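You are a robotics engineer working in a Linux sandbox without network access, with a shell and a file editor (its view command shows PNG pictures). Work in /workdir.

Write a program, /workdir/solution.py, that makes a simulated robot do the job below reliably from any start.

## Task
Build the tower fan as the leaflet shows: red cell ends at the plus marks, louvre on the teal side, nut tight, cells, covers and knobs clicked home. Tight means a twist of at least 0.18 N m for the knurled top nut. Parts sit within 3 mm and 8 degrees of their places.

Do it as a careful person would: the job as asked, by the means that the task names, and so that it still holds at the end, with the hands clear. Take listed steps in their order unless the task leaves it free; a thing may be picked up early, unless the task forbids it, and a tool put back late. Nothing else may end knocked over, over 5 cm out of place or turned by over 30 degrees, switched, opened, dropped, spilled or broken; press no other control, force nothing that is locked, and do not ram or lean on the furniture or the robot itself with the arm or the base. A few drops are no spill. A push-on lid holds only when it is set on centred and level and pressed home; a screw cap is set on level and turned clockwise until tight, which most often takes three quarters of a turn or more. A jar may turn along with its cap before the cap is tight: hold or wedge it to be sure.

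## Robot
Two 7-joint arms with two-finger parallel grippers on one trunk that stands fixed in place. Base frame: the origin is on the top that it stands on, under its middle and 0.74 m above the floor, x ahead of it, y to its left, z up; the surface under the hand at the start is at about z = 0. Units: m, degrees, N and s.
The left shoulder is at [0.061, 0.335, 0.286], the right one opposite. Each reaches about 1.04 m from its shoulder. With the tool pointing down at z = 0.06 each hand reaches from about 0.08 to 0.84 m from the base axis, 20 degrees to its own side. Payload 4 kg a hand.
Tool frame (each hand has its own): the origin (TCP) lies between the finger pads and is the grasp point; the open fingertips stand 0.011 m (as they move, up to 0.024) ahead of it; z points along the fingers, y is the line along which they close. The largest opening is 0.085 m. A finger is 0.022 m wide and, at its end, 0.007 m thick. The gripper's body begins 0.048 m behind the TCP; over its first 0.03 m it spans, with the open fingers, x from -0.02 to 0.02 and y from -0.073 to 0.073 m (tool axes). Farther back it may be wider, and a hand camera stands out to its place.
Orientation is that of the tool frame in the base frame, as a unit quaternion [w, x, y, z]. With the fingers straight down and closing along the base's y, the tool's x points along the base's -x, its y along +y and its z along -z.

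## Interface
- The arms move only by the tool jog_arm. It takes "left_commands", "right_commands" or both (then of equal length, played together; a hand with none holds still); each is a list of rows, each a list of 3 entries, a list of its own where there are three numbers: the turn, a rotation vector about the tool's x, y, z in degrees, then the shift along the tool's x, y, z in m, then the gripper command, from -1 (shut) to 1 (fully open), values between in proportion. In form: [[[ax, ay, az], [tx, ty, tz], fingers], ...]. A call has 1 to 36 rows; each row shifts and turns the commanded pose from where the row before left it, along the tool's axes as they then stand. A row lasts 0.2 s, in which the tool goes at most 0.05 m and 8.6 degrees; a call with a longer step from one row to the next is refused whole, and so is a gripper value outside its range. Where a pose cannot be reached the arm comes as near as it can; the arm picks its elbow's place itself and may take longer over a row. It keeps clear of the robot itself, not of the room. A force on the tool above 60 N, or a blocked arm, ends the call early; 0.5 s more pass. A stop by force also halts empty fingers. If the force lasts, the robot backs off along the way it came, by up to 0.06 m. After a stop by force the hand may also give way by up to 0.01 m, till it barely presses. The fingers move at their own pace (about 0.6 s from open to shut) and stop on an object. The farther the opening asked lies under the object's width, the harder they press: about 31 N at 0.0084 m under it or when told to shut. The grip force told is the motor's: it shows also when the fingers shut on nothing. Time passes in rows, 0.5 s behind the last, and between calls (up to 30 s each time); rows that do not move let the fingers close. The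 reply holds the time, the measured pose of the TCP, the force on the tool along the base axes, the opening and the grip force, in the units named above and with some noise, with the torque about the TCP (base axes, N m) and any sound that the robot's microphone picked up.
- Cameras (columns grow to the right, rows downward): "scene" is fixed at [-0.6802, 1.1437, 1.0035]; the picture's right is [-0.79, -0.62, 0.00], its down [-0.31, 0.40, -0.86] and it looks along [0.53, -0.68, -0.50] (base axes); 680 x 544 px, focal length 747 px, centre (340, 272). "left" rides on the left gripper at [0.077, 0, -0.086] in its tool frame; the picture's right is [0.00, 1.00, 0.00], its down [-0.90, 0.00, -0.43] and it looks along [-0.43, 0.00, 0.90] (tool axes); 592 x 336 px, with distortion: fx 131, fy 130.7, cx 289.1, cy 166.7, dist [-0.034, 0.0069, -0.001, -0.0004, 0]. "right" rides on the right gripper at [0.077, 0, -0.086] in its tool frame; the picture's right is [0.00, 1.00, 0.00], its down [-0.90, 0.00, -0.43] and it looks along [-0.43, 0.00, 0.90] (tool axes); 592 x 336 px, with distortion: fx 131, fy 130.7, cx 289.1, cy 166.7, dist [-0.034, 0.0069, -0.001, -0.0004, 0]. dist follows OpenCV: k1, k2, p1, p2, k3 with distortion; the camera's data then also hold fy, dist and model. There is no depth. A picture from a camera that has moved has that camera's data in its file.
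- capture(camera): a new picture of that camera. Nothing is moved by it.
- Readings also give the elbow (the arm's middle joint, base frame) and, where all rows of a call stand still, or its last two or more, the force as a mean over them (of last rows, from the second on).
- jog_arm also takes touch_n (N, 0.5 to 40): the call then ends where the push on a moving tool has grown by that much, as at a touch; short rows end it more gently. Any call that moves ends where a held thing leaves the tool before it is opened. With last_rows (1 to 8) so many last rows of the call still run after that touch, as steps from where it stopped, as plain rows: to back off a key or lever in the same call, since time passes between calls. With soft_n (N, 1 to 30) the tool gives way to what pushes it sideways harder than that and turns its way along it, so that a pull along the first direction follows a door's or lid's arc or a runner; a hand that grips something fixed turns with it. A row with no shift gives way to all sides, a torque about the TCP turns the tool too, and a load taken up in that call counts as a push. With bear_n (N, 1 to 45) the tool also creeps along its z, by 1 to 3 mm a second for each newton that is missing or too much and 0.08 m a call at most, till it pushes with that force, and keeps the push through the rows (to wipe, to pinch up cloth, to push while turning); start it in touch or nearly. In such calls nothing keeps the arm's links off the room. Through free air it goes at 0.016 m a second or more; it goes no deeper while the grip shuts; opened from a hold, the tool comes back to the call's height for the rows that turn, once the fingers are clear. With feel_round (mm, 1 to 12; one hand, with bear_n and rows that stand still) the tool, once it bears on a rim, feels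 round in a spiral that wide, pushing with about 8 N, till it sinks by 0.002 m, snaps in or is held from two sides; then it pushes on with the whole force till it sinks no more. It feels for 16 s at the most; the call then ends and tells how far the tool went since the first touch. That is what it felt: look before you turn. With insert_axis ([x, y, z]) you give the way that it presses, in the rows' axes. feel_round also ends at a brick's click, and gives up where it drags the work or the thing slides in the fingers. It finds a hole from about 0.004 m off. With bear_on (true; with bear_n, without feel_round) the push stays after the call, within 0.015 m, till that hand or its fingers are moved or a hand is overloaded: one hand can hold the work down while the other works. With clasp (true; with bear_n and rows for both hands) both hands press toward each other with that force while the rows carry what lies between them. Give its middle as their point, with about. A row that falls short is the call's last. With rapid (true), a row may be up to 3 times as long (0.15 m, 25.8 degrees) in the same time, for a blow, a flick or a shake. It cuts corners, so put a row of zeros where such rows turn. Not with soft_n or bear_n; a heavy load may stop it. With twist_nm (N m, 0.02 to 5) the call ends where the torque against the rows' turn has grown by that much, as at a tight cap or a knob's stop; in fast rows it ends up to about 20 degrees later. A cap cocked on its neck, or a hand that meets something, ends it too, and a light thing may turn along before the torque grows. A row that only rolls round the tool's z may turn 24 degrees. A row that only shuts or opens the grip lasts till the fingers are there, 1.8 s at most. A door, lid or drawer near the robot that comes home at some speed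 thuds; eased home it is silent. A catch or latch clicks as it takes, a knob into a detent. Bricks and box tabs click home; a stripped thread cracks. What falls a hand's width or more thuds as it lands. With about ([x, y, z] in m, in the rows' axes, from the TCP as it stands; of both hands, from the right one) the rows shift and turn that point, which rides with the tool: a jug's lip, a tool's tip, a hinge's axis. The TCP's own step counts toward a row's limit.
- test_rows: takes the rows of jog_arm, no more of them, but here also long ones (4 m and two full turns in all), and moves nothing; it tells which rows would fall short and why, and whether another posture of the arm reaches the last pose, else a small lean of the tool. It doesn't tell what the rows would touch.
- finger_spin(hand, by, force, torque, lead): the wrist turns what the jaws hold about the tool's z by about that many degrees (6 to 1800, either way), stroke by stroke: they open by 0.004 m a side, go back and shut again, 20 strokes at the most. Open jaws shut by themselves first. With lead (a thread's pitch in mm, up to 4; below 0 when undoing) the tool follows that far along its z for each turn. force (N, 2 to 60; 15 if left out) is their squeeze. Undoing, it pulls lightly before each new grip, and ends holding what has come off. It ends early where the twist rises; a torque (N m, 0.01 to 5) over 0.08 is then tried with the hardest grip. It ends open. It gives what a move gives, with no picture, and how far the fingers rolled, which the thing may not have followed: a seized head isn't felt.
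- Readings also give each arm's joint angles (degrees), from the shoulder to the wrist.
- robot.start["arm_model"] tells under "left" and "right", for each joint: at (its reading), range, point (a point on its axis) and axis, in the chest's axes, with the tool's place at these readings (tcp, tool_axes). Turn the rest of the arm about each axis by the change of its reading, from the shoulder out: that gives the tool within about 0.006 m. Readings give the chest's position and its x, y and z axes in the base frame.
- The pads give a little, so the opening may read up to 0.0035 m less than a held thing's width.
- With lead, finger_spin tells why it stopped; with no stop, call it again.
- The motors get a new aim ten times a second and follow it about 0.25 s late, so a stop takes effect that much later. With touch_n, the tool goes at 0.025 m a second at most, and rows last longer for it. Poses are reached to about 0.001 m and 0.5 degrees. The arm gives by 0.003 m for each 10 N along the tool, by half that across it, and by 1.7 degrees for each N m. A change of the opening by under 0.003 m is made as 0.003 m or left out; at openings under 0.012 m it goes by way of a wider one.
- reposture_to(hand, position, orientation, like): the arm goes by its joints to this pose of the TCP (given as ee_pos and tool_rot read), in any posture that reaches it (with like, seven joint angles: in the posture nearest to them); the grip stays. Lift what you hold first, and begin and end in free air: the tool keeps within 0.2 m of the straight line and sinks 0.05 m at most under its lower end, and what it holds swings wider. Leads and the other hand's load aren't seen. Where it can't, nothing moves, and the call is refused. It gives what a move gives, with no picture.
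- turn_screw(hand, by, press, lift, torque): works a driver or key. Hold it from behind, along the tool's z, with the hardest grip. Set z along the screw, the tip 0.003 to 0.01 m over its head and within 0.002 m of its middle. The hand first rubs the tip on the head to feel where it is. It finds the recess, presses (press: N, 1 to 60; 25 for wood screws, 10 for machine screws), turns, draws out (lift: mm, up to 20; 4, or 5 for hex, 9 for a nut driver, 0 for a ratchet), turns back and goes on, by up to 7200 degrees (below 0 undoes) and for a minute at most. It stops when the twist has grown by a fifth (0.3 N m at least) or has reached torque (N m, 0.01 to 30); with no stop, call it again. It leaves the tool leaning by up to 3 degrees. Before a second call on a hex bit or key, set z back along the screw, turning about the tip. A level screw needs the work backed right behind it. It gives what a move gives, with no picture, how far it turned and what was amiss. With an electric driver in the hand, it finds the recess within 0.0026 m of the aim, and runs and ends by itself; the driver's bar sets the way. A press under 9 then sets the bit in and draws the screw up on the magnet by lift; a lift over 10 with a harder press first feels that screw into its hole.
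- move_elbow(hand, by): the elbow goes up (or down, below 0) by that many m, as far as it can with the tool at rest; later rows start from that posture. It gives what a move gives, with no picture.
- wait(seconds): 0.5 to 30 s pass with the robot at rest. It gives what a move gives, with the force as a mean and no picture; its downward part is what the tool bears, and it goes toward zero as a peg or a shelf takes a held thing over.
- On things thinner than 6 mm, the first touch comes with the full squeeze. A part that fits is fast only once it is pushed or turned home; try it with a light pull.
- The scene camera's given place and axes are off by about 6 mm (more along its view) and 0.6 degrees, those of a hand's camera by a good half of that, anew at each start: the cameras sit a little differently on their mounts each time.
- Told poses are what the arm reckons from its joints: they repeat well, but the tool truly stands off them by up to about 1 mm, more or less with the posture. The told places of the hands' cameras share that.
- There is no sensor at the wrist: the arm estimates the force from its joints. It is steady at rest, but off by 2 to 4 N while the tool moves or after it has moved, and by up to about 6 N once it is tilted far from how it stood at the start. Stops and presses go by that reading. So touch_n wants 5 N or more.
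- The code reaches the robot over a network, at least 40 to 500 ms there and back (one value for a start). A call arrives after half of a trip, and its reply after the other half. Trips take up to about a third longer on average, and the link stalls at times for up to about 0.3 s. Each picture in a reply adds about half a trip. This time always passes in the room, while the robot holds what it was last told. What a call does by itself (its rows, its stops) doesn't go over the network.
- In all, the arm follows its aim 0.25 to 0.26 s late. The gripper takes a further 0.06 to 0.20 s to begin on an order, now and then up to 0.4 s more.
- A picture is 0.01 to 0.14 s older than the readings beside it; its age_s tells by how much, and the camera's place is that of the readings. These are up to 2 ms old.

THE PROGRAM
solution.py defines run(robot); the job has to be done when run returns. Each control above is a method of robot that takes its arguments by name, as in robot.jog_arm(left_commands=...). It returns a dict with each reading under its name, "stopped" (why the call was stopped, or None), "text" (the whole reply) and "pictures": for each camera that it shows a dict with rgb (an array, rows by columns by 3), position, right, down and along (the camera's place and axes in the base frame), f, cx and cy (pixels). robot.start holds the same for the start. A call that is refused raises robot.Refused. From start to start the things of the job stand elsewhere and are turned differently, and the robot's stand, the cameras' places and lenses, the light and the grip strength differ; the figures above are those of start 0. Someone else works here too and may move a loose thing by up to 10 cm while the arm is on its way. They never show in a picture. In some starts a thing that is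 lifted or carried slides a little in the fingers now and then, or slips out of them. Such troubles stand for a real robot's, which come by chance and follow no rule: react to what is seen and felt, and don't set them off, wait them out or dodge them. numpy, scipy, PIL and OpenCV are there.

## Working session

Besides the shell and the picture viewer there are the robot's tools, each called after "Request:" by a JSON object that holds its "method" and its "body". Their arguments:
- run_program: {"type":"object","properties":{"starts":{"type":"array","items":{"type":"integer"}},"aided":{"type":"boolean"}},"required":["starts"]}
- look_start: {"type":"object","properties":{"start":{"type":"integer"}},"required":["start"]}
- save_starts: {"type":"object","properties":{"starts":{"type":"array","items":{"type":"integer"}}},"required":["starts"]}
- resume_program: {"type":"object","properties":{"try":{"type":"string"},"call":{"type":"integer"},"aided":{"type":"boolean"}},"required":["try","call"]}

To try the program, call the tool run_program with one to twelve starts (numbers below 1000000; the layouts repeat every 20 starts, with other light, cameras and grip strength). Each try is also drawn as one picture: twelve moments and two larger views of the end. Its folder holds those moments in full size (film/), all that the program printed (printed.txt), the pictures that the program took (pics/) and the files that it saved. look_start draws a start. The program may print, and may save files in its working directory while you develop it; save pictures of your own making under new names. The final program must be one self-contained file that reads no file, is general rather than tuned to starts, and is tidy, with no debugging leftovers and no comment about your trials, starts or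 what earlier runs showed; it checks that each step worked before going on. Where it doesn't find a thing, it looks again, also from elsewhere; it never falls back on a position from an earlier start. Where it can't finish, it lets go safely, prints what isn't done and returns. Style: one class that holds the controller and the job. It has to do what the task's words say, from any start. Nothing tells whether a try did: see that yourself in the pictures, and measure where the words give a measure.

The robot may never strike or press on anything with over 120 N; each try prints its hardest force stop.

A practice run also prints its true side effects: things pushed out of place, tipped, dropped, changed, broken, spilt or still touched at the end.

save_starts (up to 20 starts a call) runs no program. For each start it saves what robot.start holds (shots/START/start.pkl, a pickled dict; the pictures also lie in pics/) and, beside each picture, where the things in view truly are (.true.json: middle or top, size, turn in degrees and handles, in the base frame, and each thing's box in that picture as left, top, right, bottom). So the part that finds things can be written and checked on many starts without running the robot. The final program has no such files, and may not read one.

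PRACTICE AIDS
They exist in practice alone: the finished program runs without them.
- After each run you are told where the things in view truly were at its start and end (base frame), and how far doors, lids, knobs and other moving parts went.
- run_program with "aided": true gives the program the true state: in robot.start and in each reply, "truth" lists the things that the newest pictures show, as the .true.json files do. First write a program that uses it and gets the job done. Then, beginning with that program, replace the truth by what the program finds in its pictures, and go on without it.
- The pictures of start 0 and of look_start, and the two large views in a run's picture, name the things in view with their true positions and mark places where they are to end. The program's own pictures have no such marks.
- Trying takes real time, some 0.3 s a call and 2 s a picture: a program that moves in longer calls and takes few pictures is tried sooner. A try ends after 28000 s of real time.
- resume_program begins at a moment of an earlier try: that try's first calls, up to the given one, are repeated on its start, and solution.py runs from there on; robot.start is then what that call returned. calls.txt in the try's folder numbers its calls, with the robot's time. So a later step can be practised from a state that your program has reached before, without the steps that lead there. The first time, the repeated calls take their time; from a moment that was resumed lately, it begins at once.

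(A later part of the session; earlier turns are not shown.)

```bash
cd /workdir && cat src/a_geometry.py src/b_shapes.py src/c_parts.py
```

```text
import itertools
import re
from collections import Counter, namedtuple
from contextlib import suppress
from types import SimpleNamespace

import cv2
import numpy as np
from scipy.ndimage import gaussian_filter, gaussian_filter1d, map_coordinates, maximum_filter
from scipy.sparse.csgraph import dijkstra
from scipy.spatial.transform import Rotation

MM = 0.001
HANDS = ("left", "right")
EX, EY, EZ = np.eye(3)


# ---------------------------------------------------------------- poses

def spin(axis, degrees):
    """Rotation matrix about an axis."""
    return Rotation.from_rotvec(np.radians(degrees) * np.asarray(axis, float)).as_matrix()


def frame(position=(0, 0, 0), rotation=None):
    """4 x 4 pose."""
    pose = np.eye(4)
    pose[:3, 3] = position
    if rotation is not None:
        pose[:3, :3] = rotation
    return pose


def standing(x, y, z=0.0, yaw=0.0):
    """Pose of an upright thing."""
    return frame((x, y, z), spin(EZ, yaw))


def inverse(pose):
    return frame(-pose[:3, :3].T @ pose[:3, 3], pose[:3, :3].T)


def apply(pose, points):
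    return np.asarray(points, float) @ pose[:3, :3].T + pose[:3, 3]


def shifted(pose, offset):
    """The pose moved along the base frame's axes."""
    return frame(pose[:3, 3] + offset, pose[:3, :3])


def raised(pose, height):
    return shifted(pose, EZ * height)


def twisted(pose, twist):
    """The pose after a small shift and turn (6 numbers, m and rad) in its own axes."""
    return pose @ frame(twist[:3], Rotation.from_rotvec(twist[3:]).as_matrix())


def rotation_vector(rotation):
    return Rotation.from_matrix(rotation).as_rotvec()


def gap(a, b):
    """Distance (m) and angle (degrees) between two poses."""
    return (float(np.linalg.norm(a[:3, 3] - b[:3, 3])),
            float(np.degrees(np.linalg.norm(rotation_vector(a[:3, :3].T @ b[:3, :3])))))


def blend(a, b, share):
    turn = Rotation.from_rotvec(share * rotation_vector(a[:3, :3].T @ b[:3, :3])).as_matrix()
    return frame(a[:3, 3] + share * (b[:3, 3] - a[:3, 3]), a[:3, :3] @ turn)


def yaw_of(pose):
    return float(np.degrees(np.arctan2(pose[1, 0], pose[0, 0])))


def tilt_of(pose):
    return float(np.degrees(np.arccos(np.clip(pose[2, 2], -1, 1))))


def pointing_down(yaw, pitch=0.0, roll=0.0):
    """Tool rotation with the camera's side toward `yaw`; a positive pitch lifts the camera's side."""
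    return spin(EZ, yaw) @ np.diag([1.0, -1.0, -1.0]) @ spin(EX, roll) @ spin(EY, pitch)


def unit(vector):
    return vector / (np.linalg.norm(vector, axis=-1, keepdims=True) + 1e-12)


# ---------------------------------------------------------------- arm kinematics

Arm = namedtuple("Arm", "points axes tool_axes low high shunned")


def turns(axes, angles):
    """Rotation matrices for a batch of angles (rad) about one axis, or about one axis each."""
    return Rotation.from_rotvec(np.asarray(axes) * angles[:, None]).as_matrix()


def arm_from_model(model, chest):
    """The told arm, turned back to where all joints read zero."""
    points = np.array(model["point"] + [model["tcp"]], float) + chest
    axes = unit(np.array(model["axis"], float))
    tool = np.array(model["tool_axes"], float).T
    for j, angle in enumerate(model["at"]):
        back = spin(axes[j], -angle)
        points[j + 1:] = (points[j + 1:] - points[j]) @ back.T + points[j]
        axes[j + 1:] = axes[j + 1:] @ back.T
        tool = back @ tool
    limits = np.radians(model["range"])
    return Arm(points, axes, Rotation.from_matrix(tool).as_matrix(), limits[:, 0], limits[:, 1], [])


def forward(arm, joints):
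    """Joint points (the TCP last), joint axes and tool rotation for a batch of postures."""
    count = len(joints)
    points, axes = np.empty((count, 8, 3)), np.empty((count, 7, 3))
    rotation = np.tile(np.eye(3), (count, 1, 1))
    points[:, 0] = arm.points[0]
    for j in range(7):
        axes[:, j] = rotation @ arm.axes[j]
        rotation = rotation @ turns(arm.axes[j], joints[:, j])
        points[:, j + 1] = points[:, j] + rotation @ (arm.points[j + 1] - arm.points[j])
    return points, axes, rotation @ arm.tool_axes


def tool_pose(arm, joints):
    points, _, rotation = forward(arm, joints[None])
    return frame(points[0, 7], rotation[0])


def follow(arm, joints, poses, rounds=5):
    """Postures next to `joints` that reach `poses`, and which of them truly do."""
    joints = joints.copy()
    for _ in range(rounds + 1):
        points, axes, rotation = forward(arm, joints)
        error = np.hstack([poses[:, :3, 3] - points[:, 7],
                           0.3 * rotation_vector(poses[:, :3, :3] @ rotation.transpose(0, 2, 1))])
        jacobian = np.concatenate([np.cross(axes, points[:, 7:] - points[:, :7]), 0.3 * axes], 2)
        normal = jacobian.transpose(0, 2, 1) @ jacobian + 1e-5 * np.eye(6)
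        step = (jacobian @ np.linalg.solve(normal, error[..., None]))[..., 0]
        joints += step * np.minimum(1, 0.4 / (np.abs(step).max(1, keepdims=True) + 1e-9))
    return joints, np.linalg.norm(error, axis=1) < 0.5 * MM


def postures(arm, poses, swivels):
    """Postures for each pose, by elbow swivel and wrist side: the poses' indices and the joints."""
    index, swivel, flip = (a.ravel() for a in np.meshgrid(
        np.arange(len(poses)), np.radians(swivels), (1, -1), indexing="ij"))
    goal = poses[index]
    upper, fore, hand = np.diff(arm.points[[1, 3, 5, 7], 2])
    reach = goal[:, :3, 3] - hand * goal[:, :3, 2] - (*arm.points[0, :2], arm.points[1, 2])
    length = np.linalg.norm(reach, axis=1).clip(0.2, upper + fore - 1e-4)[:, None]
    toward = unit(reach)
    up = unit(EZ - toward * toward[:, 2:])
    along = (upper ** 2 - fore ** 2 + length ** 2) / (2 * length)
    elbow = toward * along + np.sqrt(upper ** 2 - along ** 2) * (
        np.cos(swivel)[:, None] * up + np.sin(swivel)[:, None] * np.cross(toward, up))
    q = np.zeros((len(goal), 7))
    ahead = np.where((elbow[:, :2] * toward[:, :2]).sum(1) < -0.02, -1, 1)
    q[:, 0] = np.arctan2(ahead * elbow[:, 1], ahead * elbow[:, 0])
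    q[:, 1] = ahead * np.arccos(unit(elbow)[:, 2])
    rotation = turns(EZ, q[:, 0]) @ turns(EY, q[:, 1])
    lower = (unit(toward * length - elbow)[:, None] @ rotation)[:, 0]
    q[:, 2], q[:, 3] = np.arctan2(lower[:, 1], lower[:, 0]), np.arccos(lower[:, 2].clip(-1, 1))
    rotation = rotation @ turns(EZ, q[:, 2]) @ turns(EY, q[:, 3])
    wrist = rotation.transpose(0, 2, 1) @ goal[:, :3, :3] @ arm.tool_axes.T
    q[:, 4] = np.arctan2(flip * wrist[:, 1, 2], flip * wrist[:, 0, 2])
    q[:, 5] = flip * np.arccos(wrist[:, 2, 2].clip(-1, 1))
    q[:, 6] = np.arctan2(flip * wrist[:, 2, 1], -flip * wrist[:, 2, 0])
    q[:, ::2] *= np.sign(arm.axes[::2, 2])
    near = (limit_margin(arm, q) > -0.05) & (np.linalg.norm(reach, axis=1) < upper + fore)
    if not near.any():
        return index[near], q[near]
    q, reached = follow(arm, q[near], goal[near], 4)
    return index[near][reached], q[reached]


def limit_margin(arm, joints):
    return np.minimum(joints - arm.low, arm.high - joints).min(-1)



# ---------------------------------------------------------------- solids

Solid = namedtuple("Solid", "pose half radius")


def block(x, y, z, radius=0.0):
    """A box between the given limits (mm), its upright edges rounded by `radius`."""
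    limits = np.sort([x, y, z], axis=1) * MM
    return Solid(frame(limits.mean(1)), np.diff(limits, axis=1)[:, 0] / 2, radius * MM)


def slab(length, width, z, radius=0.0, x=0.0, y=0.0):
    return block((x - length / 2, x + length / 2), (y - width / 2, y + width / 2), z, radius)


def peg(diameter, z, x=0.0, y=0.0):
    return slab(diameter, diameter, z, diameter / 2, x, y)


def tube(a, b, radius):
    """A cylinder from one point to another (m)."""
    a, b = np.asarray(a, float), np.asarray(b, float)
    rotation = Rotation.align_vectors([unit(b - a)], [EZ])[0].as_matrix()
    return Solid(frame((a + b) / 2, rotation), np.array([radius, radius, np.linalg.norm(b - a) / 2]), radius)


def posed(pose, solids):
    return [solid._replace(pose=pose @ solid.pose) for solid in solids]


def distance(solid, points):
    """Signed distance of points from a solid."""
    local = np.abs((points - solid.pose[:3, 3]) @ solid.pose[:3, :3]) - solid.half
    x, y, z = local[..., 0] + solid.radius, local[..., 1] + solid.radius, local[..., 2]
    flat = np.hypot(x.clip(0), y.clip(0)) + np.maximum(x, y).clip(None, 0) - solid.radius
    return np.hypot(flat.clip(0), z.clip(0)) + np.maximum(flat, z).clip(None, 0)


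def clearance(solids, centres, radii, cap=0.03):
    """For each set of spheres (sets x spheres x 3), how far it keeps from the solids, up to `cap`."""
    result = np.full(len(centres), cap)
    if not len(centres):
        return result
    low, high = (centres - radii[:, None]).min(1), (centres + radii[:, None]).max(1)
    for solid in solids:
        middle, extent = solid.pose[:3, 3], np.abs(solid.pose[:3, :3]) @ solid.half + cap
        near = np.flatnonzero(((low < middle + extent) & (high > middle - extent)).all(1) & (result > 0))
        if len(near):
            result[near] = np.minimum(result[near], (distance(solid, centres[near]) - radii).min(1))
    return result


def beads_in(solids):
    """Spheres (x, y, z, radius) that roughly fill the solids."""
    beads = []
    for solid in solids:
        radius = max(solid.half.min(), 5 * MM)
        spans = [np.linspace(-h, h, int(np.ceil(1.4 * h / radius)) + 1) for h in (solid.half - 0.7 * radius).clip(0)]
        beads += [(*apply(solid.pose, point), radius) for point in itertools.product(*spans)]
    return np.array(beads)


# ---------------------------------------------------------------- the robot's body

WIDEST = 85 * MM
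MAST = [peg(112, (0, 100)), block((-115, 86), (-36, 36), (90, 135)), tube((0, 0, 0.12), (-0.15, 0, 0.75), 0.025),
        block((-300, 0), (-130, 130), (700, 950))]
TABLE = block((-2000, 2000), (-2000, 2000), (-200, 0))
UNSEEN_ROOM = [TABLE, block((380, 900), (-900, 900), (0, 185)), block((530, 900), (-900, 900), (0, 275))]


def fingertip(opening):
    """How far the fingertips stand ahead of the TCP."""
    return np.sqrt(0.0575 ** 2 - (opening / 2 - 0.0057) ** 2) - 0.033


def hand_beads(opening):
    """Spheres (x, y, z, radius in the tool's frame) that fill a hand, its camera and its wrist."""
    half, tip = opening / 2 / MM, fingertip(opening) / MM
    finger = [(x, half + 3.5, tip - 3.5, 3.5) for x in (-8, -2.7, 2.7, 8)]
    finger += [(x, half + 6.5, tip - back, 6.5) for x in (-5, 5) for back in (12, 22, 32)]
    joint, corner = (half + 8, tip - 45), (half + 26, tip - 52)
    finger += [(x, y, z, 8) for x in (-12, 0, 12) for y, z in np.linspace(joint, (13, -70), 3)]
    finger += [(x, y, z, 10) for x in (-5, 5) for y, z in np.linspace(corner, (55 + half / 5, -82), 3)]
    finger += [(x, y, -58, 10) for x in (-10, 0, 10) for y in (5, 15)]
    finger += [(0, 20, -86, 21), (0, 42, -90, 15), (-38, 14, -97, 20), (-38, 14, -112, 20),
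               (84, 10, -95, 18), (84, 10, -108, 18), (60, 25, -170, 28)]
    middle = [(0, 0, -back, radius) for back, radius in ((112, 41), (145, 44), (185, 46), (225, 46), (265, 46))]
    middle += [(56, 0, -124, 16), (76, 0, -124, 16), (62, 0, -170, 28)]
    return np.array(finger + [(x, -y, z, r) for x, y, z, r in finger] + middle) * MM


def placed_beads(poses, beads):
    return beads[:, :3] @ poses[:, :3, :3].transpose(0, 2, 1) + poses[:, None, :3, 3]


def tool_poses(points, rotation):
    poses = np.tile(np.eye(4), (len(points), 1, 1))
    poses[:, :3, :3], poses[:, :3, 3] = rotation, points[:, 7]
    return poses


def column(arm):
    return tube(arm.points[0] * (1, 1, 0), arm.points[0] * (1, 1, 0) + 0.3 * EZ, 0.056)


def arm_solids(arm, joints):
    """An arm as an obstacle."""
    points, _, rotation = forward(arm, joints[None])
    ends = [(points[0, a], points[0, b], unit(points[0, b] - points[0, a])) for a, b in ((1, 3), (3, 5), (5, 6))]
    hand = [block((-58, 102), (-50, 50), (-190, -76)), block((-22, 22), (-75, 75), (-95, 25))]
    return ([column(arm)] + [tube(a - 0.05 * way, b + 0.05 * way, 0.056) for a, b, way in ends]
            + posed(frame(points[0, 7], rotation[0]), hand))


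def arm_clearance(arm, joints, solids, beads):
    """For each posture, how far the arm and the `beads` that ride on its tool keep from solids and the arm itself."""
    points, _, rotation = forward(arm, joints)
    shoulder, elbow, wrist = points[:, 1:2], points[:, 3:4], points[:, 5:6]
    upper = shoulder + np.linspace(0.42, 1, 5)[:, None] * (elbow - shoulder)
    fore = elbow + np.linspace(0.2, 1, 5)[:, None] * (wrist - elbow)
    hand = placed_beads(tool_poses(points, rotation), beads)
    along = unit(elbow - shoulder)
    share = ((hand - shoulder) * along).sum(2, keepdims=True).clip(0, 0.42)
    own = (np.linalg.norm(hand - shoulder - share * along, axis=2) - beads[:, 3] - 0.056).min(1)
    links = clearance(solids, np.hstack([upper, fore]), np.full(10, 0.06))
    return np.minimum(np.minimum(own, links), clearance(solids, hand, beads[:, 3]))


# ---------------------------------------------------------------- the fan's parts
# The base's frame has its origin on the table, x toward the plus marks and the teal strip toward -y.
# Any other part's frame has its origin in the part's middle and z up as the part is built in.
# A kind has its shape (solids), the turns that leave it the same, the grips that build it in, the ways it can
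# lie (rests), more that it takes up (extras), and coloured spots to know it by.

Grip = namedtuple("Grip", "pose width cost")
Kind = namedtuple("Kind", "colour solids turns grips rests extras spots", defaults=[[], []])
Step = namedtuple("Step", "name kind seat entry slack release push spot")


def grips(width, low, yaws, pitches, cost=0.0, ahead=0):
    """Grips across `width` whose pads reach down to `low`, `ahead` of the part's middle (mm)."""
    result = []
    for yaw, pitch in itertools.product(yaws, pitches):
        rotation, lean = pointing_down(yaw, pitch), np.sin(np.radians(pitch))
        tip = spin(EZ, yaw) @ np.array([10 * lean + ahead, 0, low + 11 * abs(lean)]) * MM
        pose = frame(tip - rotation[:, 2] * fingertip(width * MM), rotation)
        result.append(Grip(pose, width * MM, cost + (pitch / 60) ** 2))
    return result


def flat_grips(width, depth, yaws):
    """Grips that take a lying panel near its end, by a corner of the pads that reaches `depth` past its middle."""
    result = []
    for pitch in (48, 56, 64, -28, -36, -46, -58):
        corner = 10 * abs(np.sin(np.radians(pitch))) + 11 * np.cos(np.radians(pitch))
        result += grips(width, 33, yaws, (pitch,), 2, np.sign(pitch) * (depth - corner))
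    return result


def upright_turns(count):
    return [standing(0, 0, 0, yaw) for yaw in np.arange(count) * 360 / count]


def either_way_up(poses, axis):
    return poses + [pose @ frame(rotation=spin(axis, 180)) for pose in poses]


ROUND, TWOFOLD, KEYED = upright_turns(24), upright_turns(2), upright_turns(1)
LENGTHWISE, CROSSWISE = (0, 180), (90, 270)
LEANS = (0, 12, -12, 24, -24, 36, -36, 48, -48, 60)
ROD_LEANS = (0, -35, -42, 55, 62)
SPARE_LEANS = (0, 24, -24, -30, 36, -36, -42, 48, 54, 60, 66)
UP, OVER, ON_SIDE, ON_END = np.eye(3), spin(EX, 180), spin(EX, 90), spin(EY, 90)
PANEL = slab(55, 3, (-58.5, 58.5))
PANEL_GRIPS = grips(55, 38, CROSSWISE, LEANS) + flat_grips(55, 2.5, CROSSWISE)
GROOVES = [slab(0.2, 4.2, (-59, 59), 0, -5, y) for y in (-22.3, 22.3)]
RACKED = [("side", standing(-75 * MM, 0, 65 * MM, 180)), ("side", standing(-25 * MM, 0, 65 * MM))] + [
    (kind, frame((56 * MM, y * MM, 64.5 * MM), spin(EX, -3))) for kind, y in (("louvre", -21), ("mesh", 27))]
KINDS = {
    "base": Kind("white", [slab(108, 132, (2, 13.7), 12), peg(5.9, (13.7, 151.4))], ROUND,
                 grips(6, 122, (0,), (0, -45, 45)) + grips(6, 135, (0,), (0, -45, 45), 0.5), [UP],
                 [block((21.3 * s, 36.5 * s), (-30.3, 30.3), (13, 27)) for s in (-1, 1)]
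                 + [block((-38, 38), (-68, -60), (0, 15))],
                 [("teal", slab(70, 12, (9, 11), y=-65))]),
    "rack": Kind("dark", [slab(189, 75, (0, 6))], KEYED, [], [UP],
                 [slab(24, 44, (6, 24), x=x) for x in (-75, -25)] + [slab(44, 16, (6, 24), 0, 56, y) for y in (-24, 24)]),
    "cell": Kind("green", [tube((-0.0325, 0, 0), (0.0325, 0, 0), 0.0088)], KEYED,
                 grips(18, -7, LENGTHWISE, LEANS + (30, -30)), [UP], spots=[("red", slab(10, 16, (0, 6), x=27))]),
    "cover": Kind("cream", [slab(75, 29, (-11, 11))], TWOFOLD,
                  grips(29, -6, LENGTHWISE, LEANS + (30, -30)), [UP, ON_SIDE, ON_END, OVER]),
    "motor": Kind("dark", [peg(39.5, (-8.5, 8.5))], either_way_up(ROUND, EX),
                  grips(40, -4, (0,), ROD_LEANS), [UP, ON_END], spots=[("black", peg(7, (7.5, 8.5)))]),
    "drum": Kind("blue", [peg(39, (-15.5, 15.5))], either_way_up(ROUND, EX), grips(39, -10, (0,), ROD_LEANS), [UP, ON_END]),
    "side": Kind("white", [slab(10, 54, (-59, 59))] + GROOVES, either_way_up(KEYED, EX),
                 grips(54, 30, (0,), LEANS) + grips(54, 30, (180,), LEANS, 0.3) + flat_grips(54, 4.5, LENGTHWISE),
                 [UP, ON_END, ON_END.T, ON_SIDE]),
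    "louvre": Kind("teal", [PANEL], either_way_up(TWOFOLD, EX), PANEL_GRIPS, [ON_SIDE]),
    "mesh": Kind("pale", [PANEL], either_way_up(TWOFOLD, EX), PANEL_GRIPS, [ON_SIDE]),
    "plate": Kind("white", [slab(75, 58, (-8.5, 2.2))], TWOFOLD, grips(58, -8, LENGTHWISE, LEANS),
                  [UP, ON_END, OVER, spin(EX, 163)],
                  [peg(4, (2.2, 11), x) for x in (-26, 26)] + [slab(60, 44, (-11, -8.5))]),
    "nut": Kind("pale", [peg(24.2, (-1.5, 10)), peg(15, (-10, -1.5))], ROUND, grips(25, 0, (0,), (0,)),
                [UP, ON_END, OVER, spin(EY, 61)]),
    "knob": Kind("teal", [peg(14.8, (-7, 7))], ROUND, grips(16, -4, (0,), LEANS[:7]), [UP, ON_END, OVER]),
}


def bulk(thing):
    """All that a thing takes up where it is."""
    return posed(thing.pose, KINDS[thing.kind].solids + KINDS[thing.kind].extras)


def carrying(name, riders):
    """The base or the rack as one shape with the parts (kind and seat) that it carries."""
    kind = KINDS[name]
    shapes = [(KINDS[rider].colour, posed(seat, KINDS[rider].solids)) for rider, seat in riders]
    return kind._replace(solids=kind.solids + [solid for _, solids in shapes for solid in solids],
                         spots=kind.spots or [(colour, solids[0]) for colour, solids in shapes])


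def limits_of(solids):
    """The lowest and the highest corner of the box round some solids."""
    reach = np.array([np.abs(solid.pose[:3, :3]) @ solid.half for solid in solids])
    middles = np.array([solid.pose[:3, 3] for solid in solids])
    return (middles - reach).min(0), (middles + reach).max(0)


def resting(kind, rotation):
    """The pose of a thing that rests on the table at the origin."""
    pose = frame(rotation=rotation)
    return raised(pose, -limits_of(posed(pose, kind.solids + kind.extras))[0][2])


def righted(kind, pose):
    """The pose the right way up, if the thing is the same either way up."""
    return max((pose @ turn for turn in kind.turns), key=lambda turned: turned[2, 2].round(1))


def nearest_rest(part):
    """The rest that is most like how a part lies, and by how many degrees they differ."""
    kind = KINDS[part.kind]
    cosines = [max(rest[2] @ (part.pose @ turn)[2, :3] for turn in kind.turns) for rest in kind.rests]
    return kind.rests[np.argmax(cosines)], np.degrees(np.arccos(min(max(cosines), 1)))


def spare_grips(part):
    """Grips of all sorts on a part as it lies."""
    kind, rest = KINDS[part.kind], frame(rotation=nearest_rest(part)[0])
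    low, high = np.divide(limits_of(posed(rest, kind.solids[:1])), MM)
    floor = limits_of(posed(rest, kind.solids + kind.extras))[0][2] / MM
    depth = max(floor + min(2, (high[2] - floor) / 2 - 2.5), high[2] - 20)
    result = []
    for across, yaws in ((1, LENGTHWISE), (0, CROSSWISE)):
        width, end = high[across] - low[across], high[1 - across] - 14
        if width < WIDEST / MM - 6:
            for ahead in (0, 5, -5) if end < 12 else (0, end, -end):
                result += grips(width, depth, yaws, SPARE_LEANS, 0.3 * bool(ahead) + width / 150, ahead)
    return [grip._replace(pose=inverse(rest) @ grip.pose) for grip in result]


def step(name, kind, place, entry, slack, yaw=0, release=0, push=0, spot=(0, 0)):
    """Lengths in mm. A part meets the tower `entry` over its place, and is inside its guides at `slack` over it.

    It is let go `release` over its place, then pressed with `push` N on its top, at `spot` from its middle.
    """
    seat = standing(*np.multiply(place, MM), yaw)
    return Step(name, kind, seat, entry * MM, slack * MM, release * MM, push, np.multiply(spot, MM))


CLICK, FIRM, HARDEST = 34, 14, 40
STEPS = [
    step("first cell", "cell", (0, -46.1, 23), 14, 7.5, push=CLICK),
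    step("second cell", "cell", (0, 46.1, 23), 14, 7.5, push=CLICK),
    step("first cover", "cover", (0, -46.1, 25), 19, 6, push=CLICK),
    step("second cover", "cover", (0, 46.1, 25), 19, 6, push=CLICK),
    step("ring motor", "motor", (0, 0, 23), 138, 18, release=10),
    step("first drum", "drum", (0, 0, 48), 120, 8),
    step("second drum", "drum", (0, 0, 80), 88, 8),
    step("third drum", "drum", (0, 0, 112), 56, 8),
    step("first side", "side", (29, 0, 73), 13, 5, push=FIRM),
    step("second side", "side", (-29, 0, 73), 13, 5, yaw=180, push=FIRM),
    step("louvre", "louvre", (0, -22.4, 72.5), 118, 40, release=30, push=FIRM, spot=(0, -1)),
    step("mesh", "mesh", (0, 22.4, 72.5), 118, 40, release=30, push=FIRM, spot=(0, 1)),
    step("top plate", "plate", (0, 0, 137), 24, 3.5, push=FIRM, spot=(0, 21)),
    step("nut", "nut", (0, 0, 149.5), 13, 9.5, release=5),
    step("first knob", "knob", (26.1, 0, 146.5), 9, 4.5, push=CLICK, spot=(2, 0)),
    step("second knob", "knob", (-26.1, 0, 146.5), 9, 4.5, push=CLICK, spot=(-2, 0)),
]


def touches(spot, yaws, pitches):
    """Poses of the shut fingers that rest on a spot from above, and what each costs."""
    poses, costs = [], []
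    for yaw, pitch in itertools.product(yaws, pitches):
        rotation = pointing_down(yaw, pitch)
        poses.append(frame(spot + rotation @ (np.sign(pitch) * 10.5 * MM, 0, -fingertip(0)), rotation))
        costs.append((pitch / 45) ** 2)
    return np.array(poses), np.array(costs)


def presses(step):
    """The touches, in the base's frame, that press on a part in its seat.

    A knob jams unless the fingertips lie flat on it; a panel may wedge between them if it is in line with their gap.
    """
    spot = step.seat[:3, 3] + (*step.spot, limits_of(KINDS[step.kind].solids)[1][2])
    if step.kind == "knob":
        return touches(spot, range(0, 360, 15), (0,))
    return touches(spot, (30, 150, 210, 330) if step.kind in ("louvre", "mesh") else LENGTHWISE, LEANS)
```

```bash
cd /workdir && cat src/d_planning.py src/k_motion.py src/m_plan.py
```

```text
# ---------------------------------------------------------------- planning

Way = namedtuple("Way", "poses joints cost")
Plan = namedtuple("Plan", "hand part grip opening way cost")
JOINT_WEIGHTS = np.array([1.0, 1.0, 0.8, 0.8, 0.5, 0.5, 0.25])
SWIVELS = (0, -25, 25, -55, 55)
TIGHTEST = 1.0 * MM
HOVER = 0.045
CARRY_HEIGHT = 0.185
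LEEWAY = 4 * MM  # over the table, from where a part is lowered by feel


def loosened(width):
    """The opening that lets go of a part."""
    return max(width + 6 * MM, 13 * MM)


def crowding(room):
    return 2 * (1 - room / 0.012).clip(0) ** 2


def best_way(arm, paths, beads, solids, near, bias=0.0):
    """The cheapest of some paths of tool poses (paths x poses x 4 x 4) with the posture at its start, or None."""
    if not len(paths):
        return None
    paths = np.array(paths)
    count, length = paths.shape[:2]
    room = clearance(solids, placed_beads(paths.reshape(-1, 4, 4), beads), beads[:, 3]).reshape(count, length).min(1)
    open_paths = np.flatnonzero(room > TIGHTEST)
    if not len(open_paths):
        return None
    index, joints = postures(arm, paths[open_paths, -1], SWIVELS)
    index = open_paths[index]
    cost = (crowding(room) + bias)[index]
    margin, wrist = np.full(len(index), np.inf), np.full(len(index), np.inf)
    for k in reversed(range(length)):
        if not len(index):
            return None
        joints, reached = follow(arm, joints, paths[index, k], 3)
        margin = np.minimum(margin, limit_margin(arm, joints))
        wrist = np.minimum(wrist, np.minimum(np.abs(joints[:, 5]), joints[:, 3] - 0.2))
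        keep = reached & (margin > np.radians(2)) & (wrist > np.radians(6))
        if k in (0, length - 1):
            free = arm_clearance(arm, joints[keep], solids, beads[-1:])
            cost[keep] += np.where(free > 4 * MM, 0.5 * crowding(free / 2.5), np.inf)
            keep &= np.isfinite(cost)
        index, joints, cost, margin, wrist = (a[keep] for a in (index, joints, cost, margin, wrist))
    if not len(index):
        return None
    cost += (1 - margin / np.radians(15)).clip(0) ** 2 + (1 - wrist / np.radians(25)).clip(0) ** 2
    cost += 0.12 * np.linalg.norm((joints - near) * JOINT_WEIGHTS, axis=1) + 0.3 * np.abs(joints[:, 2])
    cost += 4 * sum(np.abs(joints - posture).max(1) < 0.7 for posture in arm.shunned)
    best = np.argmin(cost)
    return Way(paths[index[best]], joints[best], float(cost[best]))


def line(a, b, count):
    """Poses along a straight line, with both ends."""
    return np.array([blend(a, b, share) for share in np.linspace(0, 1, count)])


def way_down(at):
    """Poses that lead from afar to the hovering place over a tool pose, and from there straight down."""
    hover = raised(at, HOVER)
    return [shifted(hover, 0.04 * EZ - 0.03 * at[:3, 2]), hover, raised(at, HOVER / 2), at]


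def sweep_is_free(arm, a, b, solids, beads, needed):
    """Whether the arm can swing straight from one posture to another."""
    joints = np.linspace(a, b, int(np.linalg.norm((b - a) * JOINT_WEIGHTS) / 0.03) + 3)
    tool = forward(arm, joints)[0][:, 7]
    along = unit(tool[-1] - tool[0])
    share = ((tool - tool[0]) @ along).clip(0, np.linalg.norm(tool[-1] - tool[0]))
    if np.linalg.norm(tool - tool[0] - np.outer(share, along), axis=1).max() > 0.15:
        return False
    if tool[:, 2].min() < min(tool[0, 2], tool[-1, 2]) - 0.035:
        return False
    return all(arm_clearance(arm, part, solids, beads).min() > needed for part in (joints[1::4], joints[1:-1]))


def tool_track(arm, a, b):
    """The tool's poses, a row apart, in a straight swing from one posture to another."""
    fine = tool_poses(*forward(arm, np.linspace(a, b, 200))[::2])
    shift = np.linalg.norm(np.diff(fine[:, :3, 3], axis=0), axis=1)
    turn = np.linalg.norm(rotation_vector(fine[:-1, :3, :3].transpose(0, 2, 1) @ fine[1:, :3, :3]), axis=1)
    rows = np.r_[0, np.cumsum(np.maximum(shift / 0.04, np.degrees(turn) / 7))]
    return fine[np.searchsorted(rows, np.linspace(0, rows[-1], int(rows[-1]) + 2)[1:]).clip(0, 199)]


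def can_trace(arm, joints, track, end, solids):
    """Whether the arm, moving its joints as little as it can, follows a track freely and ends near `end`."""
    trace = [joints]
    for pose in track:
        posture, reached = follow(arm, trace[-1][None], pose[None], 3)
        if not reached[0] or np.abs(posture[0] - trace[-1]).max() > 0.3:
            return False
        trace.append(posture[0])
    trace = np.array(trace)
    return (np.abs(trace[-1] - end).max() < np.radians(35) and limit_margin(arm, trace).min() > np.radians(4)
            and arm_clearance(arm, trace, solids, hand_beads(0)[-1:]).min() > 0.01)


def find_route(arm, start, goal, solids, beads, rng, direct):
    """Postures that lead from `start` to `goal` in free straight swings (in one only if `direct`), or None."""
    ends = np.array([start, goal])
    room = np.minimum(arm_clearance(arm, ends, solids, beads), 0.022) - 2 * MM
    if direct and sweep_is_free(arm, start, goal, solids, beads, room.min()):
        return [goal]
    for spread in (0.06, 0.12, 0.2):
        seeds = start + rng.uniform(-0.15, 1.15, (120, 1)).clip(0, 1) * (goal - start)
        seeds += rng.normal(0, 2 * spread, seeds.shape)
        points, _, rotation = forward(arm, seeds)
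        poses = tool_poses(points, rotation)
        poses[:, :2, 3] = (poses[:, :2, 3] + rng.normal(0, spread / 2, (120, 2))).clip((-0.2, -0.7), (0.45, 0.7))
        poses[:, 2, 3] = rng.uniform(0.16, 0.26 + spread, 120)
        nodes = follow(arm, seeds, poses, 4)[0]
        nodes = nodes[limit_margin(arm, nodes) > np.radians(5)]
        nodes = np.vstack([ends, nodes[arm_clearance(arm, nodes, solids, beads) > 0.025]])
        needed = np.r_[room, np.full(len(nodes) - 2, 0.02)]
        length = np.linalg.norm((nodes[:, None] - nodes) * JOINT_WEIGHTS, axis=2) + 0.5
        length[0, 1] = length[1, 0] = np.inf
        checked = set()
        for _ in range(150):
            before = dijkstra(length, indices=1, return_predecessors=True)[1]
            if before[0] < 0:
                break
            path = [0]
            while path[-1] != 1:
                path.append(before[path[-1]])
            for i, j in zip(path, path[1:]):
                if (i, j) not in checked and not sweep_is_free(
                        arm, nodes[i], nodes[j], solids, beads, min(needed[i], needed[j])):
                    length[i, j] = length[j, i] = np.inf
                    break
                checked.add((i, j))
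            else:
                return list(nodes[path[1:]])
    return None


# ---------------------------------------------------------------- the controller and the job

# Places for the left hand to look from (x, y, yaw, pitch); the right hand's are their mirror images.
LOOKOUTS = [(0.28, 0.10, 0, 10), (0.13, 0.12, 0, -15), (0.29, 0.42, 0, 10), (0.12, 0.57, 60, 0)]
MORE_LOOKOUTS = [(-0.05, 0.55, 130, 0), (-0.03, 0.18, 200, 0), (0.25, 0.25, 0, 0)]
SEARCH_ORDER = ("cover", "plate", "cell", "drum", "motor", "knob", "side", "louvre", "mesh", "nut")
PLAIN, SURE, DOUBTFUL = 0.6, 0.45, 0.3  # scores of sightings
# How far a part may be off in the fingers (tool axes, mm and degrees): off the table, out of the rack, after slides.
SQUARE_HOLD, LEANING_HOLD = (0.8, 0.4, 0.7, 0.4, 0.4, 0.4), (0.8, 0.4, 0.7, 0.5, 1.5, 0.5)
SLID_HOLDS = (2.5, 0.5, 2.5, 0.5, 3, 0.5), (5, 0.5, 5, 0.5, 12, 0.5)
# The same for a part that is to be taken up (the room's axes).
RACKED_SPREAD, ASKEW_SPREAD = (0.5, 0.5, 0.3, 0.3, 0.3, 0.5), (1, 1, 0.1, 0.1, 0.1, 1)
GIVE = 0.55 * MM  # how far a press is aimed past its spot, for each newton
DRAG, OPEN_MIDDLE = 0.045, (0.27, 0)  # how far a part is dragged, and where both hands reach best
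PECKS = (0, 2, -2, 3.5, -3.5)  # mm along the base at which a part is tried in its guides
NUT_TORQUE_LIGHT, NUT_TORQUE_NEEDED, NUT_TORQUE = 0.07, 0.2, 0.25


class Setback(Exception):
    """A move or a step did not work out; it may be tried anew."""


class Refusal(Setback):
    """The robot would not make a move."""


class Thing:
    """A thing in the room. One that sits in the rack or on the base has that as its host, and a seat there.

    A part that has been put in its place also has its step.
    """

    def __init__(self, kind, pose, host=None, seat=None):
        self.kind, self.pose, self.host, self.seat, self.step = kind, pose, host, seat, None

    @property
    def askew(self):
        """Whether it is a loose part that does not simply stand on the table."""
        height = self.pose[2, 3] - resting(KINDS[self.kind], UP)[2, 3]
        return self.kind in SEARCH_ORDER and not self.host and (tilt_of(self.pose) > 3 or abs(height) > 2 * MM)


class FanBuilder:
    def __init__(self, robot):
        self.robot, self.state = robot, robot.start
        chest = np.array(robot.start["chest position"])
        self.arms = {hand: arm_from_model(robot.start["arm_model"][hand], chest) for hand in HANDS}
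        self.bias = {hand: np.zeros(3) for hand in HANDS}
        self.aim = {hand: self.tool(hand) for hand in HANDS}
        self.jaws = {hand: WIDEST for hand in HANDS}
        self.mounts = {hand: np.zeros(6) for hand in HANDS}
        self.rng = np.random.default_rng(0)
        self.things, self.base, self.held, self.last_seen = [], None, None, {}
        self.roomy = None
        self.clicked, self.jammed, self.pecks = False, False, None
        self.room, self.walls_seen, self.surveyed = list(UNSEEN_ROOM), False, False
        self.rests = {hand: self.rest_posture(hand) for hand in HANDS}

    # ------------------------------------------------------------ readings and simple moves

    def order(self, control, **arguments):
        try:
            self.state = getattr(self.robot, control)(**arguments)
        except self.robot.Refused as refusal:
            raise Refusal(f"{control} was refused: {refusal}")
        for sound in re.findall(r"\b(snap|click|pop)\b", self.state["text"]):
            self.clicked = sound != "pop"
        hold = self.held
        if hold and not self.jaws[hold.hand] and (
                "left the tool" in (self.state["stopped"] or "") or self.opening(hold.hand) < hold.width - 6 * MM):
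            hold.part.pose = self.load_pose()
            self.held, self.aim[hold.hand] = None, self.tool(hold.hand)
            raise self.lost(hold.part, "has left the fingers")
        return self.state

    def forget(self, part):
        """Forgets a part, but for where it was last."""
        if part.kind in SEARCH_ORDER:
            self.things.remove(part)
            self.last_seen[part.kind] = part.pose[:3, 3]

    def lost(self, part, how):
        """Forgets a part, and gives the setback that tells why."""
        self.forget(part)
        return Setback(f"the {part.kind} {how}")

    def joints(self, hand):
        return np.radians(self.state[hand + "_joint angles"])

    def told(self, hand):
        w, x, y, z = self.state[hand + "_tool_rot"]
        return frame(self.state[hand + "_ee_pos"], Rotation.from_quat([x, y, z, w]).as_matrix())

    def tool(self, hand):
        """The tool's pose as the hand's camera would have it."""
        return shifted(self.told(hand), self.bias[hand])

    def opening(self, hand):
        return self.state[hand + "_gripper_width"]

    def force(self, hand):
        return np.array(self.state[hand + "_contact_force"])

    def jog(self, hand, *poses, pace=0.035, rest=0, **options):
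        """Straight moves through the poses, `pace` m a row, then `rest` still rows. True unless it was stopped."""
        fingers = float(2 * self.jaws[hand] / WIDEST - 1)
        track = [self.aim[hand]]
        for pose in poses:
            start, (length, angle) = track[-1], gap(track[-1], pose)
            count = int(max(length / pace, angle / 8.4)) + 1
            track += [blend(start, pose, (k + 1) / count) for k in range(count)]
        track += track[-1:] * rest
        steps = [inverse(a) @ b for a, b in zip(track, track[1:])]
        rows = [[np.degrees(rotation_vector(s[:3, :3])).tolist(), s[:3, 3].tolist(), fingers] for s in steps]
        for first in range(0, len(rows), 36):
            if self.order("jog_arm", **{hand + "_commands": rows[first:first + 36]}, **options)["stopped"]:
                self.aim[hand] = self.tool(hand)
                return False
        self.aim[hand] = self.tool(hand) if "bear_n" in options or "soft_n" in options else track[-1]
        return True

    def move(self, hand, *poses, **options):
        """A jog that has to arrive."""
        if not self.jog(hand, *poses, **options):
            raise Setback(f"the {hand} hand was stopped: {self.state['stopped']}")
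        length, angle = gap(self.tool(hand), self.aim[hand])
        if length > 4 * MM or angle > 3:
            raise Setback(f"the {hand} hand fell short")

    def set_jaws(self, hand, opening):
        self.jaws[hand] = float(np.clip(opening, 0, WIDEST))
        self.jog(hand, rest=2)

    # ------------------------------------------------------------ travel

    def obstacles(self, hand, *ignored, resting=False):
        """What an arm must keep clear of, with the other arm where it is or at rest."""
        other = HANDS[1 - HANDS.index(hand)]
        solids = self.room + MAST + [column(self.arms[hand])]
        solids += arm_solids(self.arms[other], self.rests[other] if resting else self.joints(other))
        return solids + self.others(*ignored)

    def fixtures(self):
        """What stands fixed on the table."""
        return MAST + [column(arm) for arm in self.arms.values()] + (self.room[1:] if self.walls_seen else [])

    def others(self, *ignored):
        """The solids of all things but those named and the one in hand."""
        ignored += (self.held.part, *self.riders(self.held.part)) if self.held else ()
        return [solid for thing in self.things if thing not in ignored for solid in bulk(thing)]

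    def beads(self, hand):
        beads = hand_beads(self.opening(hand))
        if self.held and self.held.hand == hand:
            beads = np.vstack([beads_in(posed(self.held.in_hand, self.shape_of(self.held.part).solids)), beads])
        return beads

    def travel(self, hand, joints, more_obstacles=()):
        """Takes the arm to a posture through free air, by another route if the robot refuses one."""
        arm, solids, beads = self.arms[hand], self.obstacles(hand) + list(more_obstacles), self.beads(hand)
        for attempt in range(6):
            if self.stands_at(hand, joints):
                return
            route = find_route(arm, self.joints(hand), joints, solids, beads, self.rng, direct=not attempt)
            if route is None:
                continue
            with suppress(Refusal):
                for posture, start in zip(route, [self.joints(hand)] + route):
                    track = tool_track(arm, start, posture)
                    if can_trace(arm, self.joints(hand), track, posture, solids):
                        self.jog(hand, *track, pace=0.049)
                    else:
                        self.swing(hand, start)
                    self.swing(hand, posture)
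                return
        arm.shunned.append(joints)
        raise Refusal(f"the {hand} arm finds no free way")

    def stands_at(self, hand, joints):
        both = np.array([joints, self.joints(hand)])
        points, _, rotation = forward(self.arms[hand], both)
        length, angle = gap(*tool_poses(points, rotation))
        return (length < 4 * MM and angle < 2 and np.linalg.norm(points[0, 3] - points[1, 3]) < 0.05
                and np.abs(both[0] - both[1]).max() < 0.6)

    def swing(self, hand, joints):
        """Goes by the joints to a posture."""
        if self.stands_at(hand, joints):
            return
        pose = tool_pose(self.arms[hand], joints)
        x, y, z, w = Rotation.from_matrix(pose[:3, :3]).as_quat()
        self.order("reposture_to", hand=hand, position=pose[:3, 3].tolist(), orientation=[w, x, y, z],
                   like=np.degrees(joints).tolist())
        self.aim[hand] = self.tool(hand)
        if self.state["stopped"]:
            raise Setback(f"the {hand} arm was stopped: {self.state['stopped']}")

    def rest_posture(self, hand):
        side = 1 if hand == "left" else -1
        pose = frame((0.33, 0.5 * side, 0.4), pointing_down(30 * side))
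        joints = postures(self.arms[hand], pose[None], (0,))[1]
        return joints[np.argmax(joints[:, 5])]

    def make_way_for(self, hand):
        other = HANDS[1 - HANDS.index(hand)]
        self.travel(other, self.rests[other])

    # ------------------------------------------------------------ choosing grips and places

    def put_way(self, hand, kind, in_hand, width, goals, solids, near):
        """The best way down to one of the goals for a part that is held as `in_hand` tells."""
        paths = []
        for goal in goals:
            bottom = limits_of(posed(goal, KINDS[kind].solids))[0][2]
            lift = 0.05 if kind == "base" else max(CARRY_HEIGHT - bottom, 0.04)
            ends = [turn @ inverse(in_hand) for turn in KINDS[kind].turns]
            paths += [line(raised(goal, lift), goal, 7) @ end for end in ends if (goal @ end)[2, 2] < 0.2]
        return best_way(self.arms[hand], paths, hand_beads(loosened(width)), solids, near)

    def take_way(self, hand, part, grip, solids):
        """The best way to a grip, with the fingers wide open if there is room; the way and the opening."""
        targets = [part.pose @ turn @ grip.pose for turn in KINDS[part.kind].turns]
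        paths = [way_down(at) for at in targets if at[2, 2] < -0.3 and abs(at[2, 1]) < 0.5]
        for play in (16 * MM, 8 * MM):
            opening = min(grip.width + play, WIDEST)
            way = best_way(self.arms[hand], paths, hand_beads(opening), solids, self.rests[hand])
            if way:
                return way, opening
        return None, None

    def plan(self, part, goals, grips):
        """The hand, grip and way that take a part up so that it can be put at one of the goals, or None."""
        best = None
        solids = {hand: self.obstacles(hand, part, resting=True) for hand in HANDS}
        body = posed(part.pose, KINDS[part.kind].solids)
        for grip, hand in itertools.product(sorted(grips, key=lambda g: g.cost), HANDS):
            if best and grip.cost + 1 >= best.cost:
                break
            take, opening = self.take_way(hand, part, grip, solids[hand] + body)
            if take and (not best or grip.cost + take.cost < best.cost):
                put = self.put_way(hand, part.kind, inverse(grip.pose), grip.width, goals, solids[hand], take.joints)
                if put and (not best or grip.cost + take.cost + put.cost < best.cost):
                    best = Plan(hand, part, grip, opening, take, grip.cost + take.cost + put.cost)
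        return best

    def has_room(self, pose, limit):
        """Whether the parts still to come can be built in, at a cost under `limit`, on a base at `pose`."""
        passing = [thing for thing in self.things if self.base in (thing, thing.host) or thing.askew]
        solids = {hand: self.obstacles(hand, *passing, resting=True) for hand in HANDS}
        tower = bulk(Thing("base", pose))
        for step in STEPS:
            goals = [raised(pose @ step.seat, step.release)]
            ways = (self.put_way(hand, step.kind, inverse(grip.pose), grip.width, goals, solids[hand] + tower,
                                 self.rests[hand]) for grip in KINDS[step.kind].grips for hand in HANDS)
            if not self.seated(step) and not any(way and way.cost < limit for way in ways):
                return False
            tower += bulk(Thing(step.kind, pose @ step.seat))
        return True

    def free_places(self, thing, margin):
        """Places on the table in front of the robot where a thing can stand, and how much room each has round it."""
        places = lattice(((0.15, 0.39), (-0.3, 0.3)), 0.012)[::5, ::5].reshape(-1, 3)
        solids = self.others(thing, *self.riders(thing)) + self.fixtures()
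        room = clearance(solids, places[:, None], np.array([np.linalg.norm(KINDS[thing.kind].solids[0].half)]), 0.1)
        return places[room > margin, :2], room[room > margin]

    def open_places(self, part, rest):
        """Poses just over the table for a part that is to rest in the given way with much room round it."""
        places, room = self.free_places(part, 0.005)
        merit = room.round(2) - 0.05 * np.linalg.norm(places - OPEN_MIDDLE, axis=1) + self.rng.normal(0, 0.005, len(room))
        kind, yaw = KINDS[part.kind], yaw_of(self.base.pose)
        is_round = len(kind.turns) >= len(ROUND) and abs(rest[2, 2]) > 0.9
        return [standing(x, y, LEEWAY, yaw + turn) @ resting(kind, rest) for x, y in places[np.argsort(-merit)[:12:3]]
                for turn in range(0, 360, 360 if is_round else 60)]
```

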